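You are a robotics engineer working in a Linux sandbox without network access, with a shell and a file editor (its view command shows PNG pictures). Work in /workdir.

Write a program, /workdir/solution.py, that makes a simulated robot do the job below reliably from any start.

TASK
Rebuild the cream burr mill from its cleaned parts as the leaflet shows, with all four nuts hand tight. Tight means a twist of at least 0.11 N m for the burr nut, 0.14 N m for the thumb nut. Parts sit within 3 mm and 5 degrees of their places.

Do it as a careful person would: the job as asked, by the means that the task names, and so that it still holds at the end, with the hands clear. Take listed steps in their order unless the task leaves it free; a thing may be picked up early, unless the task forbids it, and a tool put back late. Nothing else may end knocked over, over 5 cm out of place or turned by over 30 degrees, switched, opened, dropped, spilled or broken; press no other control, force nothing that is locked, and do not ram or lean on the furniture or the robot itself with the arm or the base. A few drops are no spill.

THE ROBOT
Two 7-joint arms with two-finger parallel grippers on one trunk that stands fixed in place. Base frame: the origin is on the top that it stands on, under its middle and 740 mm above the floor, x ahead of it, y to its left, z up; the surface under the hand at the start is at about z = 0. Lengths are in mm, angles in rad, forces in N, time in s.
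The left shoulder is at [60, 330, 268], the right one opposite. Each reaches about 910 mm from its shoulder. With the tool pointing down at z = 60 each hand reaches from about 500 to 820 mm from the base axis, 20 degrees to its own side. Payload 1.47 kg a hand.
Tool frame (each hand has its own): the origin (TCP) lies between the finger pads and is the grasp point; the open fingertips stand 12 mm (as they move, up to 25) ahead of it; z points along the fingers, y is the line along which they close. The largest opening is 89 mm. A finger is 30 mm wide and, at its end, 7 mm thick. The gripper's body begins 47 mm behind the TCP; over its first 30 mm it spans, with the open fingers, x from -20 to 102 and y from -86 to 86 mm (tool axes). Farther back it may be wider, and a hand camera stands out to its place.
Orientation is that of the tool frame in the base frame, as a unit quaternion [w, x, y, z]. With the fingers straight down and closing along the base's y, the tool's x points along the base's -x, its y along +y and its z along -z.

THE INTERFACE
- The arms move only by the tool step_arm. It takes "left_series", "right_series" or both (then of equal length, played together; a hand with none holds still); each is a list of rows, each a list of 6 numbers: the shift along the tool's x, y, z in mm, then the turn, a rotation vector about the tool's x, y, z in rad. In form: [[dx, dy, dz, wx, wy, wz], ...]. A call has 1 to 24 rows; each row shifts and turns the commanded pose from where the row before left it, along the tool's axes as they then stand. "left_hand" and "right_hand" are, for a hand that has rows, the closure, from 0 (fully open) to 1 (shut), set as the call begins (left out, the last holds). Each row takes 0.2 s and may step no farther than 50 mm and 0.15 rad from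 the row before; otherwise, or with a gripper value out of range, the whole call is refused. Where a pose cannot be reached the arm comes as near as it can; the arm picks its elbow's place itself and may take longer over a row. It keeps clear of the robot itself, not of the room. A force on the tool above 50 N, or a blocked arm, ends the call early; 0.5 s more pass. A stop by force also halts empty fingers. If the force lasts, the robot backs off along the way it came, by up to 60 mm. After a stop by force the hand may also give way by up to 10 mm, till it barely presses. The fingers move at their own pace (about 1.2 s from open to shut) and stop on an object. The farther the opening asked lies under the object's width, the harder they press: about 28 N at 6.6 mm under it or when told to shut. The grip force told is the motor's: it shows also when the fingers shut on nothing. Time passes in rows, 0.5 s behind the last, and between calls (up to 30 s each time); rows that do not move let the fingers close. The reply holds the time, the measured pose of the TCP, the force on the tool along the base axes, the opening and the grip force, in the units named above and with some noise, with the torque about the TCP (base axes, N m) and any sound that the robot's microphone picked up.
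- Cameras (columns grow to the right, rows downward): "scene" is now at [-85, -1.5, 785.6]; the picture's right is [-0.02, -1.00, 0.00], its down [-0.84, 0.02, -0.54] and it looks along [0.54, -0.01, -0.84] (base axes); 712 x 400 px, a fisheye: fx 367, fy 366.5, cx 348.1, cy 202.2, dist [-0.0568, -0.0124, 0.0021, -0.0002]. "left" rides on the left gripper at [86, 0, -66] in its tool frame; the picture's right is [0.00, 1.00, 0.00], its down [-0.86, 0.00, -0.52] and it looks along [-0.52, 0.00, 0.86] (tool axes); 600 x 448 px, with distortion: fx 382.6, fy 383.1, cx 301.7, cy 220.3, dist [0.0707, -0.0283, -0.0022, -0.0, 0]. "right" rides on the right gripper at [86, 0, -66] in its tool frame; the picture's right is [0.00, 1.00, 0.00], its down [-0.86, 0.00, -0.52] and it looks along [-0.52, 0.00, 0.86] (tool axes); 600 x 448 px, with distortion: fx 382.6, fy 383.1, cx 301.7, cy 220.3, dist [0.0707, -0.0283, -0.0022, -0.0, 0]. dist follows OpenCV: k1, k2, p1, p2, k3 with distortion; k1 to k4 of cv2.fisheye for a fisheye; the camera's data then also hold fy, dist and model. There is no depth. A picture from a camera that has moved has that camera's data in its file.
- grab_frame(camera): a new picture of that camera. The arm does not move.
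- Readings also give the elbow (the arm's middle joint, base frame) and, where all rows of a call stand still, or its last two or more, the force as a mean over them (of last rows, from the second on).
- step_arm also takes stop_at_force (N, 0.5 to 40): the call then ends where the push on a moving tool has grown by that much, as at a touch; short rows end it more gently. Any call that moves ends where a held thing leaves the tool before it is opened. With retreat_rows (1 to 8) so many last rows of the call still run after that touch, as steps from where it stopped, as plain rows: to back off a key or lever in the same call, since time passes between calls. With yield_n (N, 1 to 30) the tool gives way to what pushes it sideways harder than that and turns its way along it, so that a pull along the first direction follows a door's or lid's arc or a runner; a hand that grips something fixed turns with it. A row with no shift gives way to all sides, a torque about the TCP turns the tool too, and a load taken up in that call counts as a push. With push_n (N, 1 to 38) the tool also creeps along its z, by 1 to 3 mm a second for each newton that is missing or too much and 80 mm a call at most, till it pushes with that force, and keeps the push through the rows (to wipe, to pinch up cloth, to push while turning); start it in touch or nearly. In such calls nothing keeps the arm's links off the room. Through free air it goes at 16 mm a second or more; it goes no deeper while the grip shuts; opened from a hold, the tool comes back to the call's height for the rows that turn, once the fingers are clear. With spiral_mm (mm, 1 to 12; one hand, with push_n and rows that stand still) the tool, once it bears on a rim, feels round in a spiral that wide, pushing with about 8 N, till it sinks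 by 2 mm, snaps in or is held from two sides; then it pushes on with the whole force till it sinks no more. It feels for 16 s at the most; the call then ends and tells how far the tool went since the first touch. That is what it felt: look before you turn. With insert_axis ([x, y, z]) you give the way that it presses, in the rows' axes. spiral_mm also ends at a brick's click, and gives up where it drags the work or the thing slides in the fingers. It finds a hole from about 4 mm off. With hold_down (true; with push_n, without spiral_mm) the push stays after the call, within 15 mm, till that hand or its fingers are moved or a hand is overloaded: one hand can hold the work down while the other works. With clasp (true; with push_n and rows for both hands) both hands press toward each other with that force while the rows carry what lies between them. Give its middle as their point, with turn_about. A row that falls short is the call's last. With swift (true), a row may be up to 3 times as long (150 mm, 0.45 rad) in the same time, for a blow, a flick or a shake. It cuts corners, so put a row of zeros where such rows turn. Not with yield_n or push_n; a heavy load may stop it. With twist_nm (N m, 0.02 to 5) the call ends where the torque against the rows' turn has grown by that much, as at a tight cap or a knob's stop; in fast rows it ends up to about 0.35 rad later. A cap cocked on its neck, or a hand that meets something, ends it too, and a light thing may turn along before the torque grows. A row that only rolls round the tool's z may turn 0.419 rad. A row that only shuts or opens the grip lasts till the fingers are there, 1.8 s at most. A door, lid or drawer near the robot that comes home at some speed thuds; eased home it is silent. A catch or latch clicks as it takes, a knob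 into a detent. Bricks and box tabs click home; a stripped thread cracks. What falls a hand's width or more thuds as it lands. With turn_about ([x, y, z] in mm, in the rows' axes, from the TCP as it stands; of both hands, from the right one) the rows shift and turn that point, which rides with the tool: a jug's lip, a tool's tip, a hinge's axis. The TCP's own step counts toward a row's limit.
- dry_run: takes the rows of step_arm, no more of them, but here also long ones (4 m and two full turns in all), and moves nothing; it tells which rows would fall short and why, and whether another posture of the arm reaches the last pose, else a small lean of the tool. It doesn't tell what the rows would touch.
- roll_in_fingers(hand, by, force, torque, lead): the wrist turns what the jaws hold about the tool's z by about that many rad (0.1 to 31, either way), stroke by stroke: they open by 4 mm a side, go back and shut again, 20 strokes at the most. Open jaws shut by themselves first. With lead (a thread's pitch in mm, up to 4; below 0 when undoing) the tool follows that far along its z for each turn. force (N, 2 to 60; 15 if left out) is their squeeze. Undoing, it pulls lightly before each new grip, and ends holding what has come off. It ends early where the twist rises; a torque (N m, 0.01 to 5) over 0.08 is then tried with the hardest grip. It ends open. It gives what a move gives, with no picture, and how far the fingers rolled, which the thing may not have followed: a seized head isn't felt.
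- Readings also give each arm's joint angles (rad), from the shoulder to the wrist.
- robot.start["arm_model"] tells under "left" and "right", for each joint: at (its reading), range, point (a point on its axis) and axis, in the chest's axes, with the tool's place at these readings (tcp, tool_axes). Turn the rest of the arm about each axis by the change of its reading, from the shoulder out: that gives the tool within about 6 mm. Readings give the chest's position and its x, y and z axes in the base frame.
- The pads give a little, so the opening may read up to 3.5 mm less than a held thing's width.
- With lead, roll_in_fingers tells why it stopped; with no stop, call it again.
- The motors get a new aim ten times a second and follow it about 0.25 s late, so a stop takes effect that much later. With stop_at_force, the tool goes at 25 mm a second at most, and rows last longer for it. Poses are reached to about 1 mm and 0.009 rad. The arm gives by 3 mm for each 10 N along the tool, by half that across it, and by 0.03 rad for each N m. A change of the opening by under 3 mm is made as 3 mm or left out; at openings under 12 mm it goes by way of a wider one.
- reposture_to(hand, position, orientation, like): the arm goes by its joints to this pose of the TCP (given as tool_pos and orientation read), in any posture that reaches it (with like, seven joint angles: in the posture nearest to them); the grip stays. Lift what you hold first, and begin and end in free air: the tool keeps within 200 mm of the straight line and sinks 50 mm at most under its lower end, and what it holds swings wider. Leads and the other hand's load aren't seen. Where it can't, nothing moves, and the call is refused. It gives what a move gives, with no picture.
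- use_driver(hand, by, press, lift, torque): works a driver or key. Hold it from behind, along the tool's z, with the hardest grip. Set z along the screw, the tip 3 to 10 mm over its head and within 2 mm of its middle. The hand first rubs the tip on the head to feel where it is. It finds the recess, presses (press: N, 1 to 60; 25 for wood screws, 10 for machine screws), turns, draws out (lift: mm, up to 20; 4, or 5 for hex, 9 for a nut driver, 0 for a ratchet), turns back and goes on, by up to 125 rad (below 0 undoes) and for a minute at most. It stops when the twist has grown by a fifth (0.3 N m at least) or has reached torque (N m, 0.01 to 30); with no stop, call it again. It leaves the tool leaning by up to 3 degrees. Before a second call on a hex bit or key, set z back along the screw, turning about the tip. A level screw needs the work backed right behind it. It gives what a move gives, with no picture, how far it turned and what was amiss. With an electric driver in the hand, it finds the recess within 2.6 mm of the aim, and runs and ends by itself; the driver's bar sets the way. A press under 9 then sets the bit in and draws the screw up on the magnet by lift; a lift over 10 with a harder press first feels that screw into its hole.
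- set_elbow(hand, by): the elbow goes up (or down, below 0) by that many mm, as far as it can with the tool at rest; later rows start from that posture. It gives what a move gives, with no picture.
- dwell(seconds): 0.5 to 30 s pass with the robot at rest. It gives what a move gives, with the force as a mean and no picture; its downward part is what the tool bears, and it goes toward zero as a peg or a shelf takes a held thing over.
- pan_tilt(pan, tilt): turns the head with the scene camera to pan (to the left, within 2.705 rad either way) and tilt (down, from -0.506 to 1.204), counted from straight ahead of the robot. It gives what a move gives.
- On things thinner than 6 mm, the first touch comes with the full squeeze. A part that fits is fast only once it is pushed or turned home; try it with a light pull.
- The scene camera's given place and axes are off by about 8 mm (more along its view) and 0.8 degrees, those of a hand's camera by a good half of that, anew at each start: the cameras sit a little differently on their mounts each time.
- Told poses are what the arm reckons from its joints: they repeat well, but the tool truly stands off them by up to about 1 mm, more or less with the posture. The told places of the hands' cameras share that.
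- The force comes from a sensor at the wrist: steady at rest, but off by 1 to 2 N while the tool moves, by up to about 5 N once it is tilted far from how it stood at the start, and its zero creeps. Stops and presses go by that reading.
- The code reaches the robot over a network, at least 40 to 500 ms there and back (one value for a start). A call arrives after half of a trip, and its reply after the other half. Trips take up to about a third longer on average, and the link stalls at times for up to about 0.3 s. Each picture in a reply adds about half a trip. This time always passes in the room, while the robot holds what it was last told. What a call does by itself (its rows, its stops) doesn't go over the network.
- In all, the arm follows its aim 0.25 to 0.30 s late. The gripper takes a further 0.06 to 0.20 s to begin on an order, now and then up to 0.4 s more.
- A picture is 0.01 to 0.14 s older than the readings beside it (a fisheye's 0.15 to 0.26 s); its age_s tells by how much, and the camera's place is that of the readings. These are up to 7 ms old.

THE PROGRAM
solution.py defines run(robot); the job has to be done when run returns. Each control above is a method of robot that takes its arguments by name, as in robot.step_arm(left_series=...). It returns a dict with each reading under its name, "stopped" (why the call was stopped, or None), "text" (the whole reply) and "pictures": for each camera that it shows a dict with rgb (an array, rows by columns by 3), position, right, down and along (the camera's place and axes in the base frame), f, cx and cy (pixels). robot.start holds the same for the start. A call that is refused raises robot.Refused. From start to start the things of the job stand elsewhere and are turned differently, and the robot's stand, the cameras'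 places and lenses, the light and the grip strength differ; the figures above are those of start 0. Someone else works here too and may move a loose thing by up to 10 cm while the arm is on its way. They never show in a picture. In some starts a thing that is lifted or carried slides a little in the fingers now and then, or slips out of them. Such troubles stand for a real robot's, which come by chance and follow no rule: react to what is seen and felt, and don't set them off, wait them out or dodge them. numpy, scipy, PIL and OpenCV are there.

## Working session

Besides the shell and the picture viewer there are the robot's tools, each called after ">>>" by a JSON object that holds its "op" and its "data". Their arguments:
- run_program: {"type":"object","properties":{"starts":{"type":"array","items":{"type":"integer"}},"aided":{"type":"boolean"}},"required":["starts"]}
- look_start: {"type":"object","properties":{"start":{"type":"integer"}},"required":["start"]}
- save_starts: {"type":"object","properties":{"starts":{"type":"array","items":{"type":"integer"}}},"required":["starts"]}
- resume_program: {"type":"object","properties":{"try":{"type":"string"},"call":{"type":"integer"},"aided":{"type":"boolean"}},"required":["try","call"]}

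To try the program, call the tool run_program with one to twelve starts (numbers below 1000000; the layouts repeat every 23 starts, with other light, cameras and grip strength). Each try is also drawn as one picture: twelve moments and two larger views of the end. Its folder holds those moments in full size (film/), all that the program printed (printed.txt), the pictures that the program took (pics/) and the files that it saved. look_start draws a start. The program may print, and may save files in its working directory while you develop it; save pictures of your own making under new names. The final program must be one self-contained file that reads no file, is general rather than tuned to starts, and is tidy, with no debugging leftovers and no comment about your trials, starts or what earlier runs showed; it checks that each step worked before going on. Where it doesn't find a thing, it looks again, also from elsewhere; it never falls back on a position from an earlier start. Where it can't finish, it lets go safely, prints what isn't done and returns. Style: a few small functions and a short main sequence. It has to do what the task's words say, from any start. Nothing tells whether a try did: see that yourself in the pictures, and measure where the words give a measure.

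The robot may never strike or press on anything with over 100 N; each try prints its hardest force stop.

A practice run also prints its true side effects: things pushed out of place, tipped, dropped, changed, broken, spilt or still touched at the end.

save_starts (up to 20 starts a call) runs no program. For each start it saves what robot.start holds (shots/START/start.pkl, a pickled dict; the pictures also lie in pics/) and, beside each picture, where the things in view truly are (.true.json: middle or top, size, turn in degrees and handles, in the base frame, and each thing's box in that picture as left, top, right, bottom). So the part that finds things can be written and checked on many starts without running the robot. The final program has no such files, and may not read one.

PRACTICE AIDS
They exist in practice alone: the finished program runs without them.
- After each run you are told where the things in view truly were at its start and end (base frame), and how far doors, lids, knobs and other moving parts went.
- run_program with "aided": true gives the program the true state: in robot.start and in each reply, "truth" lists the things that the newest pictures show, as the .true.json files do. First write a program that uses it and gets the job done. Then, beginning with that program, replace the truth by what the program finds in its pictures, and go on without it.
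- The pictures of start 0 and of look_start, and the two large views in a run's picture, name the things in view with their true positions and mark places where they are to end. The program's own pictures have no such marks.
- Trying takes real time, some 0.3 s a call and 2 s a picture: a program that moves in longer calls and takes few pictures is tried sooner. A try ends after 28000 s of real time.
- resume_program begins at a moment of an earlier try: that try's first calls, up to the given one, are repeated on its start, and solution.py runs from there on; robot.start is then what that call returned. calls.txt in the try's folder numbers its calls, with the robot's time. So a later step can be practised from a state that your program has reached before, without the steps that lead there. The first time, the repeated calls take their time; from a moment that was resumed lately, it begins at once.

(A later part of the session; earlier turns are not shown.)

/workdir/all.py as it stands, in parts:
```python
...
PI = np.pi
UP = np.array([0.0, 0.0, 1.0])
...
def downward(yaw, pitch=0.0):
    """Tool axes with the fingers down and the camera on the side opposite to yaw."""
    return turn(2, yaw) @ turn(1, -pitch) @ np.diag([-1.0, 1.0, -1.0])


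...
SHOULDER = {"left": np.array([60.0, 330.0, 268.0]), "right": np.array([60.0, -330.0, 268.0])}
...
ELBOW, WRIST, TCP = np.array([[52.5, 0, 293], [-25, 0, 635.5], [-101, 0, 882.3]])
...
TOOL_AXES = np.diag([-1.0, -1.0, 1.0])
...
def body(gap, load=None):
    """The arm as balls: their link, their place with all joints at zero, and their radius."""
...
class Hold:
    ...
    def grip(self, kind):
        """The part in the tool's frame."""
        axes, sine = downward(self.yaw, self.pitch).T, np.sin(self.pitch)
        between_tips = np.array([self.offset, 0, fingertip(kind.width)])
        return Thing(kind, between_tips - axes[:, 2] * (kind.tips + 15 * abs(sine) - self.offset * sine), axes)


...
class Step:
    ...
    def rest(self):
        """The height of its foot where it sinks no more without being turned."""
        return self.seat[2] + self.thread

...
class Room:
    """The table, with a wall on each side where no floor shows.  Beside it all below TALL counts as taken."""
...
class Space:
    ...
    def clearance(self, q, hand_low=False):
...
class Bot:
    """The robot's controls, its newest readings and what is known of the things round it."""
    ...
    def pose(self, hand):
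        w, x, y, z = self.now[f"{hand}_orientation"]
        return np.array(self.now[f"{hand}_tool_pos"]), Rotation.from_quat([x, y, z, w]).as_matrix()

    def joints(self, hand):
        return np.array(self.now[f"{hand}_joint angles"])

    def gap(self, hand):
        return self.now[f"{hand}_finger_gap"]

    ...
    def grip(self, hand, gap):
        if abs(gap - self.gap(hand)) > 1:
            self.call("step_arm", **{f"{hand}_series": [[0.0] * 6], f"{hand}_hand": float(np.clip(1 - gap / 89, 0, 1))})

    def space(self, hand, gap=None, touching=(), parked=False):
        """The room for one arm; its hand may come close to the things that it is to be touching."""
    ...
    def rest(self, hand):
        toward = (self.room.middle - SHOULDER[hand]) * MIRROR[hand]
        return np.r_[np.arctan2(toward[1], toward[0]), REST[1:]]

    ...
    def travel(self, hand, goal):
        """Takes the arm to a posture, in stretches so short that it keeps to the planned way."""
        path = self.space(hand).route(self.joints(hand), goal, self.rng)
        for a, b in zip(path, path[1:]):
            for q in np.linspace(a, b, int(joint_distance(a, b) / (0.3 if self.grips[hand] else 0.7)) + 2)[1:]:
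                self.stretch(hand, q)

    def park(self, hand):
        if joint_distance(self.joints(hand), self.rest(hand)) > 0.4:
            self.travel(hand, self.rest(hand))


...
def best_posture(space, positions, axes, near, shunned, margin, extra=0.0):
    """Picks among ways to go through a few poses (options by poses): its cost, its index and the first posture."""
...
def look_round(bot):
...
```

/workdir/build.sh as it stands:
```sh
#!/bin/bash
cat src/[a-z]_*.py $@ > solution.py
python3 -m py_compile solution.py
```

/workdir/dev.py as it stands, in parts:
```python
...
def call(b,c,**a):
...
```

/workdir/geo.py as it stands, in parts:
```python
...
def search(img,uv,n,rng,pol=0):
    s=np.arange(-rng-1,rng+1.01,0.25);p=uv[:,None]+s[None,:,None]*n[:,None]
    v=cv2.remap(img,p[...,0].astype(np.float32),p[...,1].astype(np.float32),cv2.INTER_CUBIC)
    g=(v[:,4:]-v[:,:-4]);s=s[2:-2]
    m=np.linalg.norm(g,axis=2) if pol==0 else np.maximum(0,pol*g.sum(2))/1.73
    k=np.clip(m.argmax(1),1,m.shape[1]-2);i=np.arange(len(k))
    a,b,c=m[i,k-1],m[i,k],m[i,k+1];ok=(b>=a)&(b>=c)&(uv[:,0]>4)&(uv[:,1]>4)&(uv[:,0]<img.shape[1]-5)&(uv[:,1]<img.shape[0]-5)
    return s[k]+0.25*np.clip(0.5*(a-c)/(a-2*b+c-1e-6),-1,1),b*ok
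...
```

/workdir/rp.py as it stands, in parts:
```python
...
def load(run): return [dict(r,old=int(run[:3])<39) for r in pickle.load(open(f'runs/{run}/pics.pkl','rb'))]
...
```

```bash
cd /workdir && ls runs/023*; head -c 1500 runs/023*/printed.txt; grep -l dry_run *.py | head; cat y3.py | head -40
```

```text
calls.txt
dry.pkl
film
film.png
log.txt
pics
printed.txt
solution.py
none other 0
none other 1.5707963267948966
none other 3.141592653589793
none other -1.5707963267948966
none other 2.356194490192345
88
all.py
dev.py
solution.py
x2.py
y3.py
z1.py
import re
def run(robot):
    x=X(robot,THINGS,MILL_,ROOM);b=x.bot;D=[];b.room.unknown=80;h='right'
    b.park('left')
    def probe(tag,p0,p1,ax,gap):
        here,now=b.pose(h)
        rows=[np.r_[(p0-here)@now,Rotation.from_matrix(now.T@ax).as_rotvec()].tolist()]+[np.r_[(p1-p0)@ax/23,0,0,0].tolist()]*23
        t=Bot.call(b,'dry_run',right_series=rows)['text'];m=re.search(r'row (\d+)',t)
        k=int(m.group(1)) if m else 99
        D.append((tag,gap,p0,p1,ax,k,t[:300],b.joints(h),b.joints('left')))
    for tag,base,d,pitches in (('other',SHOULDER['left'],unit(np.array([1.,-.7,0])),(0,.55,-.55)),('own',SHOULDER['right'],np.array([1.,0,0]),(.3,.55,-.3,-.55)),('post',np.zeros(3),unit(np.array([1.,-.3,0])),(0,))):
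        a=np.arctan2(d[1],d[0]);c=base*(1,1,0)
        for rel in ((0,PI/2,PI,-PI/2,PI/4,3*PI/4) if tag!='own' else (0,PI)):
            ax=downward(a+rel);p=c+d*290+UP*150
            cost,k,q=best_posture(b.space(h),p[None,None],ax[None,None],b.joints(h),margin=15)
            if k is None: print('none',tag,rel);continue
            b.travel(h,q)
            for gap in (25,75):
                b.grip(h,gap)
                for pitch in pitches:
                    if tag=='own' and pitch*np.cos(rel)>0: continue
                    if tag=='other' and pitch and (abs(np.cos(rel))<.9 or pitch*np.cos(rel)>0): continue
                    for z in (25,50,120,200):
                        probe((tag,round(rel,2),pitch,z),c+d*195+UP*z if tag!='own' else c+d*241+UP*z,c+d*80+UP*z,downward(a+rel,pitch),gap)
    pickle.dump(D,open('dry.pkl','wb'));print(len(D))
```

```bash
cd /workdir && python3 - <<'E'
import pickle,glob,numpy as np
D=pickle.load(open(glob.glob('runs/023*/dry.pkl')[0],'rb'))
for d in D[2:60:14]: print(d[0],d[6])
for d in D:
    if d[0][0]=='other' and d[0][2]==0: print(d[0][1:],d[1],195-5*(d[5]-1),end=' | ')
E
```

```text
('other', 0.79, 0, 120) right hand would fall short: row 18, 19, 20, 21, 22, 23, 24 (row 18: the arm would meet the robot's body; short by 7.0 mm and 0.0 rad; no clear posture reaches the last pose from here)
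('own', 0, -0.3, 25) right hand would fall short: row 15, 16, 17, 18, 19, 20, 21, 22, 23, 24 (row 15: the arm would meet the robot's body; short by 9.0 mm and 0.0 rad; no clear posture reaches the last pose from here)
('own', 3.14, 0.55, 120) right hand would fall short: row 22, 23, 24 (row 22: the arm would meet the robot's body; short by 6.0 mm and 0.0 rad; no clear posture reaches the last pose from here)
('post', 0, 0, 25) right hand would fall short: row 15, 16, 17, 18, 19, 20, 21, 22, 23, 24 (row 15: the arm would meet the robot's body; short by 6.0 mm and 0.0 rad; no clear posture reaches the last pose from here; it does with the tool turned by [-0.244, 0.454, 0.0] rad about the base axes)
('post', 3.14, 0, 120) every row is in reach
(0.79, 0, 25) 25 125 | (0.79, 0, 50) 25 115 | (0.79, 0, 120) 25 110 | (0.79, 0, 200) 25 145 | (0.79, 0, 25) 75 125 | (0.79, 0, 50) 75 120 | (0.79, 0, 120) 75 110 | (0.79, 0, 200) 75 145 | 
```

```bash
cd /workdir && cat > exp.py <<'E'
import re
def _run(robot):
    b=Bot(robot);b.room=Room(look_round(b));rng=np.random.default_rng(int(abs(b.pose('left')[0][0])*10));D=[];h='right'
    def limit(c,d,z,ax,gap):
        R=np.arange(260,40,-3.);P=c+np.outer(R,d)+z*UP
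        balls=body(gap);hb=balls[0]==7;loc=(balls[1][hb]-TCP)@TOOL_AXES;W=P[:,None]+loc@ax.T
        O=b.balls('left',2);cl=(np.linalg.norm(W[:,:,None]-O[:,:3],axis=-1)-balls[2][hb][:,None]-O[:,3]).min((1,2))
        return R[np.argmax(cl<10)]
    try:
      for rep in range(5):
        q=b.rest('left');q[0]=rng.uniform(-2.2,2.2)
        if b.space('left',parked=True).clearance(q[None])[0]<15: q=b.rest('left')
        with suppress(Trouble): b.park('right');b.travel('left',q)
        for k in range(6):
            a=rng.uniform(-1.9,0.3);d=np.array([np.cos(a),np.sin(a),0]);c=SHOULDER['left']*(1,1,0);yaw=rng.uniform(-PI,PI);gap=rng.choice([25,40,65,78])
            cost,_,q=best_posture(b.space(h),(c+d*300+UP*340)[None,None],downward(yaw)[None,None],b.joints(h),[],15)
            if q is None: continue
            try: b.grip(h,gap);b.travel(h,q)
            except Trouble: continue
            for j in range(14):
                z=rng.choice([22,35,75,130,160,200,250]);y=yaw+rng.uniform(-.4,.4);pitch=0
                if z<80 and rng.random()<.6: pitch=rng.uniform(0,.6)*-np.sign(np.cos(y-a)) *-1
                ax=downward(y,pitch)
                if (ax[:,2]@d)>0: pitch=-pitch;ax=downward(y,pitch)
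                r=limit(c,d,z,ax,b.gap(h));p0,p1=c+d*(r+42)+UP*z,c+d*(r-21)+UP*z
                here,now=b.pose(h);v=c+d*300+UP*z
                rows=[np.r_[(v-here)@now,Rotation.from_matrix(now.T@ax).as_rotvec()].tolist(),np.r_[(p0-v)@ax,0,0,0].tolist()]+[np.r_[(p1-p0)@ax/21,0,0,0].tolist()]*21
                t=b.call('dry_run',right_series=rows)['text'];m=re.search(r'row (\d+)',t)
                D.append(dict(gap=b.gap(h),p0=p0,p1=p1,ax=ax,k=int(m.group(1)) if m else 99,t=t[:400],q=b.joints(h),ql=b.joints('left'),pitch=pitch,a=a,yaw=y,z=z))
    finally: pickle.dump(D,open('dry.pkl','wb'));print(len(D))
E
./build.sh dev.py exp.py
```

```text
(no output)
```

>>> {"op": "run_program", "data": {"starts": [7,14,21], "aided": true}}

```text
start 7: the program ran to its end; ended at 264 s after 315 calls; force stops 0; side effects: none; picture: runs/039_start7/film.png
truly, at the start (base frame, mm): burr mill middle [380.0, -203.0, 86.0], turned -72.0 degrees; dosing cup middle [225.0, 29.0, 26.0], turned -78.0 degrees; chute middle [158.0, 203.0, 17.0], turned -100.0 degrees; sweeper wheel middle [258.0, -60.0, 7.0], turned -173.0 degrees; cone burr middle [516.0, -73.0, 10.0], turned -8.0 degrees; burr carrier middle [421.0, -398.0, 8.0], turned -127.0 degrees; ring burr middle [272.0, -486.0, 11.0], turned -36.0 degrees; spacer middle [365.0, -534.0, 8.0], turned 122.0 degrees; spacer middle [403.0, -638.0, 8.0], turned 94.0 degrees; spacer middle [114.0, -543.0, 8.0], turned 71.0 degrees; bean tube middle [335.0, 112.0, 35.0], turned 134.0 degrees; bean tube stopper middle [426.0, 238.0, 15.0], turned -104.0 degrees; burr nut middle [513.0, 78.0, 9.0], turned -32.0 degrees; thumb nut middle [239.0, -145.0, 13.0], turned -15.0 degrees; thumb nut middle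 [201.0, -372.0, 13.0], turned -76.0 degrees; thumb nut middle [237.0, -320.0, 13.0], turned 21.0 degrees
truly, at the end (base frame, mm): burr mill middle [380.0, -203.0, 86.0], turned -72.0 degrees; dosing cup middle [225.0, 29.0, 26.0], turned -78.0 degrees; chute middle [158.0, 203.0, 17.0], turned -100.0 degrees; sweeper wheel middle [258.0, -60.0, 7.0], turned -173.0 degrees; cone burr middle [516.0, -73.0, 10.0], turned -8.0 degrees; burr carrier middle [421.0, -398.0, 8.0], turned -127.0 degrees; spacer middle [365.0, -534.0, 8.0], turned 122.0 degrees; bean tube middle [335.0, 112.0, 35.0], turned 134.0 degrees; bean tube stopper middle [426.0, 238.0, 15.0], turned -104.0 degrees; burr nut middle [513.0, 78.0, 9.0], turned -32.0 degrees; thumb nut middle [239.0, -145.0, 13.0], turned -15.0 degrees; thumb nut middle [237.0, -320.0, 13.0], turned 21.0 degrees
238

start 14: the program ran to its end; ended at 243 s after 415 calls; force stops 0; side effects: none; picture: runs/039_start14/film.png
truly, at the start (base frame, mm): burr mill middle [454.0, -161.0, 86.0], turned -76.0 degrees; dosing cup middle [233.0, -149.0, 26.0], turned -47.0 degrees; chute middle [492.0, -36.0, 17.0], turned -103.0 degrees; sweeper wheel middle [268.0, 42.0, 7.0], turned 113.0 degrees; cone burr middle [326.0, 178.0, 10.0], turned -86.0 degrees; burr carrier middle [211.0, -287.0, 8.0], turned -75.0 degrees; spacer middle [541.0, -289.0, 8.0], turned -136.0 degrees; bean tube middle [214.0, -47.0, 35.0], turned -111.0 degrees; bean tube stopper middle [204.0, 136.0, 15.0], turned -107.0 degrees; burr nut middle [386.0, 25.0, 9.0], turned -129.0 degrees; thumb nut middle [395.0, -351.0, 13.0], turned -117.0 degrees; thumb nut middle [451.0, -306.0, 13.0], turned 11.0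 degrees; thumb nut middle [435.0, -448.0, 13.0], turned -48.0 degrees; leaflet middle [638.0, -569.0, 133.0], turned -90.0 degrees
truly, at the end (base frame, mm): burr mill middle [454.0, -161.0, 86.0], turned -76.0 degrees; dosing cup middle [233.0, -149.0, 26.0], turned -47.0 degrees; chute middle [492.0, -36.0, 17.0], turned -103.0 degrees; sweeper wheel middle [268.0, 42.0, 7.0], turned 113.0 degrees; cone burr middle [326.0, 178.0, 10.0], turned -86.0 degrees; spacer middle [541.0, -289.0, 8.0], turned -136.0 degrees; bean tube middle [214.0, -47.0, 35.0], turned -111.0 degrees; bean tube stopper middle [204.0, 136.0, 15.0], turned -107.0 degrees; burr nut middle [386.0, 25.0, 9.0], turned -129.0 degrees; thumb nut middle [451.0, -306.0, 13.0], turned 11.0 degrees
322

start 21: the program ran to its end; ended at 284 s after 353 calls; force stops 0; side effects: none; picture: runs/039_start21/film.png
truly, at the start (base frame, mm): burr mill middle [493.0, 145.0, 86.0], turned -25.0 degrees; dosing cup middle [371.0, 308.0, 26.0], turned 80.0 degrees; chute middle [155.0, 74.0, 17.0], turned 40.0 degrees; sweeper wheel middle [556.0, 323.0, 7.0], turned -140.0 degrees; cone burr middle [240.0, 156.0, 10.0], turned 82.0 degrees; burr carrier middle [264.0, -81.0, 8.0], turned -136.0 degrees; ring burr middle [327.0, -211.0, 11.0], turned 155.0 degrees; spacer middle [290.0, 253.0, 8.0], turned -179.0 degrees; spacer middle [407.0, -331.0, 8.0], turned -7.0 degrees; bean tube middle [279.0, 365.0, 35.0], turned 135.0 degrees; bean tube stopper middle [297.0, 463.0, 15.0], turned -24.0 degrees; burr nut middle [261.0, 45.0, 9.0], turned -87.0 degrees; thumb nut middle [150.0, -75.0, 13.0], turned -158.0 degrees; thumb nut middle [479.0, -236.0, 13.0],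 turned 72.0 degrees; thumb nut middle [442.0, -180.0, 13.0], turned 69.0 degrees; leaflet middle [621.0, -235.0, 133.0], turned -93.0 degrees
truly, at the end (base frame, mm): burr mill middle [493.0, 145.0, 86.0], turned -25.0 degrees; dosing cup middle [371.0, 308.0, 26.0], turned 80.0 degrees; chute middle [155.0, 74.0, 17.0], turned 40.0 degrees; sweeper wheel middle [556.0, 323.0, 7.0], turned -140.0 degrees; cone burr middle [240.0, 156.0, 10.0], turned 82.0 degrees; burr carrier middle [264.0, -81.0, 8.0], turned -136.0 degrees; ring burr middle [327.0, -211.0, 11.0], turned 155.0 degrees; spacer middle [176.0, -143.0, 8.0], turned -75.0 degrees; spacer middle [290.0, 253.0, 8.0], turned -179.0 degrees; spacer middle [407.0, -331.0, 8.0], turned -7.0 degrees; bean tube middle [279.0, 365.0, 35.0], turned 135.0 degrees; bean tube stopper middle [297.0, 463.0, 15.0], turned -24.0 degrees; burr nut middle [261.0, 45.0, 9.0], turned -87.0 degrees; thumb nut middle [150.0, -75.0, 13.0], turned -158.0 degrees; thumb nut middle [479.0, -236.0, 13.0], turned 72.0 degrees; thumb nut middle [442.0, -180.0, 13.0], turned 69.0 degrees
266
```

```bash
cd /workdir; wc -l src/*; cat build.sh; ls
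```

```text
   64 src/a_head.py
  129 src/b_arm.py
  225 src/c_parts.py
  170 src/d_pic.py
  123 src/e_room.py
  175 src/f_bot.py
  124 src/g_match.py
   57 src/h_survey.py
  124 src/i_find.py
   97 src/j_plan.py
  325 src/k_hand.py
  109 src/l_main.py
 1722 total
#!/bin/bash
cat src/[a-z]_*.py $@ > solution.py
python3 -m py_compile solution.py
__pycache__
a_.py
all.py
arm0.py
ba2.pkl
bench.py
build.sh
db.pkl
db.py
dev.py
e1.py
e2.py
e3.py
e4.py
e5.py
e6.py
ed.py
exp.py
explib.py
f1.py
f2.py
feat.pkl
geo.py
kin0.py
lay.py
lg.sh
lib.py
m1.py
m2.py
m3.py
mech.py
mk.sh
mkx.py
mont.py
mounts.pkl
p1.py
p10.py
p11.py
p12.py
p13.py
p14.py
p15.py
p16.py
p17.py
p18.py
p2.py
p3.py
p4.py
p5.py
p6.py
p7.py
p8.py
p9.py
pano.py
pics
plot.py
pv.py
q1.py
q10.py
q11.py
q12.py
q13.py
q14.py
q15.py
q16.py
q2.py
q3.py
q4.py
q5.py
q6.py
q7.py
q8.py
q9.py
r1.py
r2.py
res.py
rooms.pkl
rp.py
runs
selfc.pkl
shots
show.sh
sim.py
solution.py
src
st1.py
start0
sv.py
t1.py
t2.py
t3.py
t4.py
t5.py
t6.py
v
v.py
x1.py
x2.py
y1.py
y2.py
y3.py
z1.py
z1a.py
z2.py
z3.py
z4.py
z5.py
```

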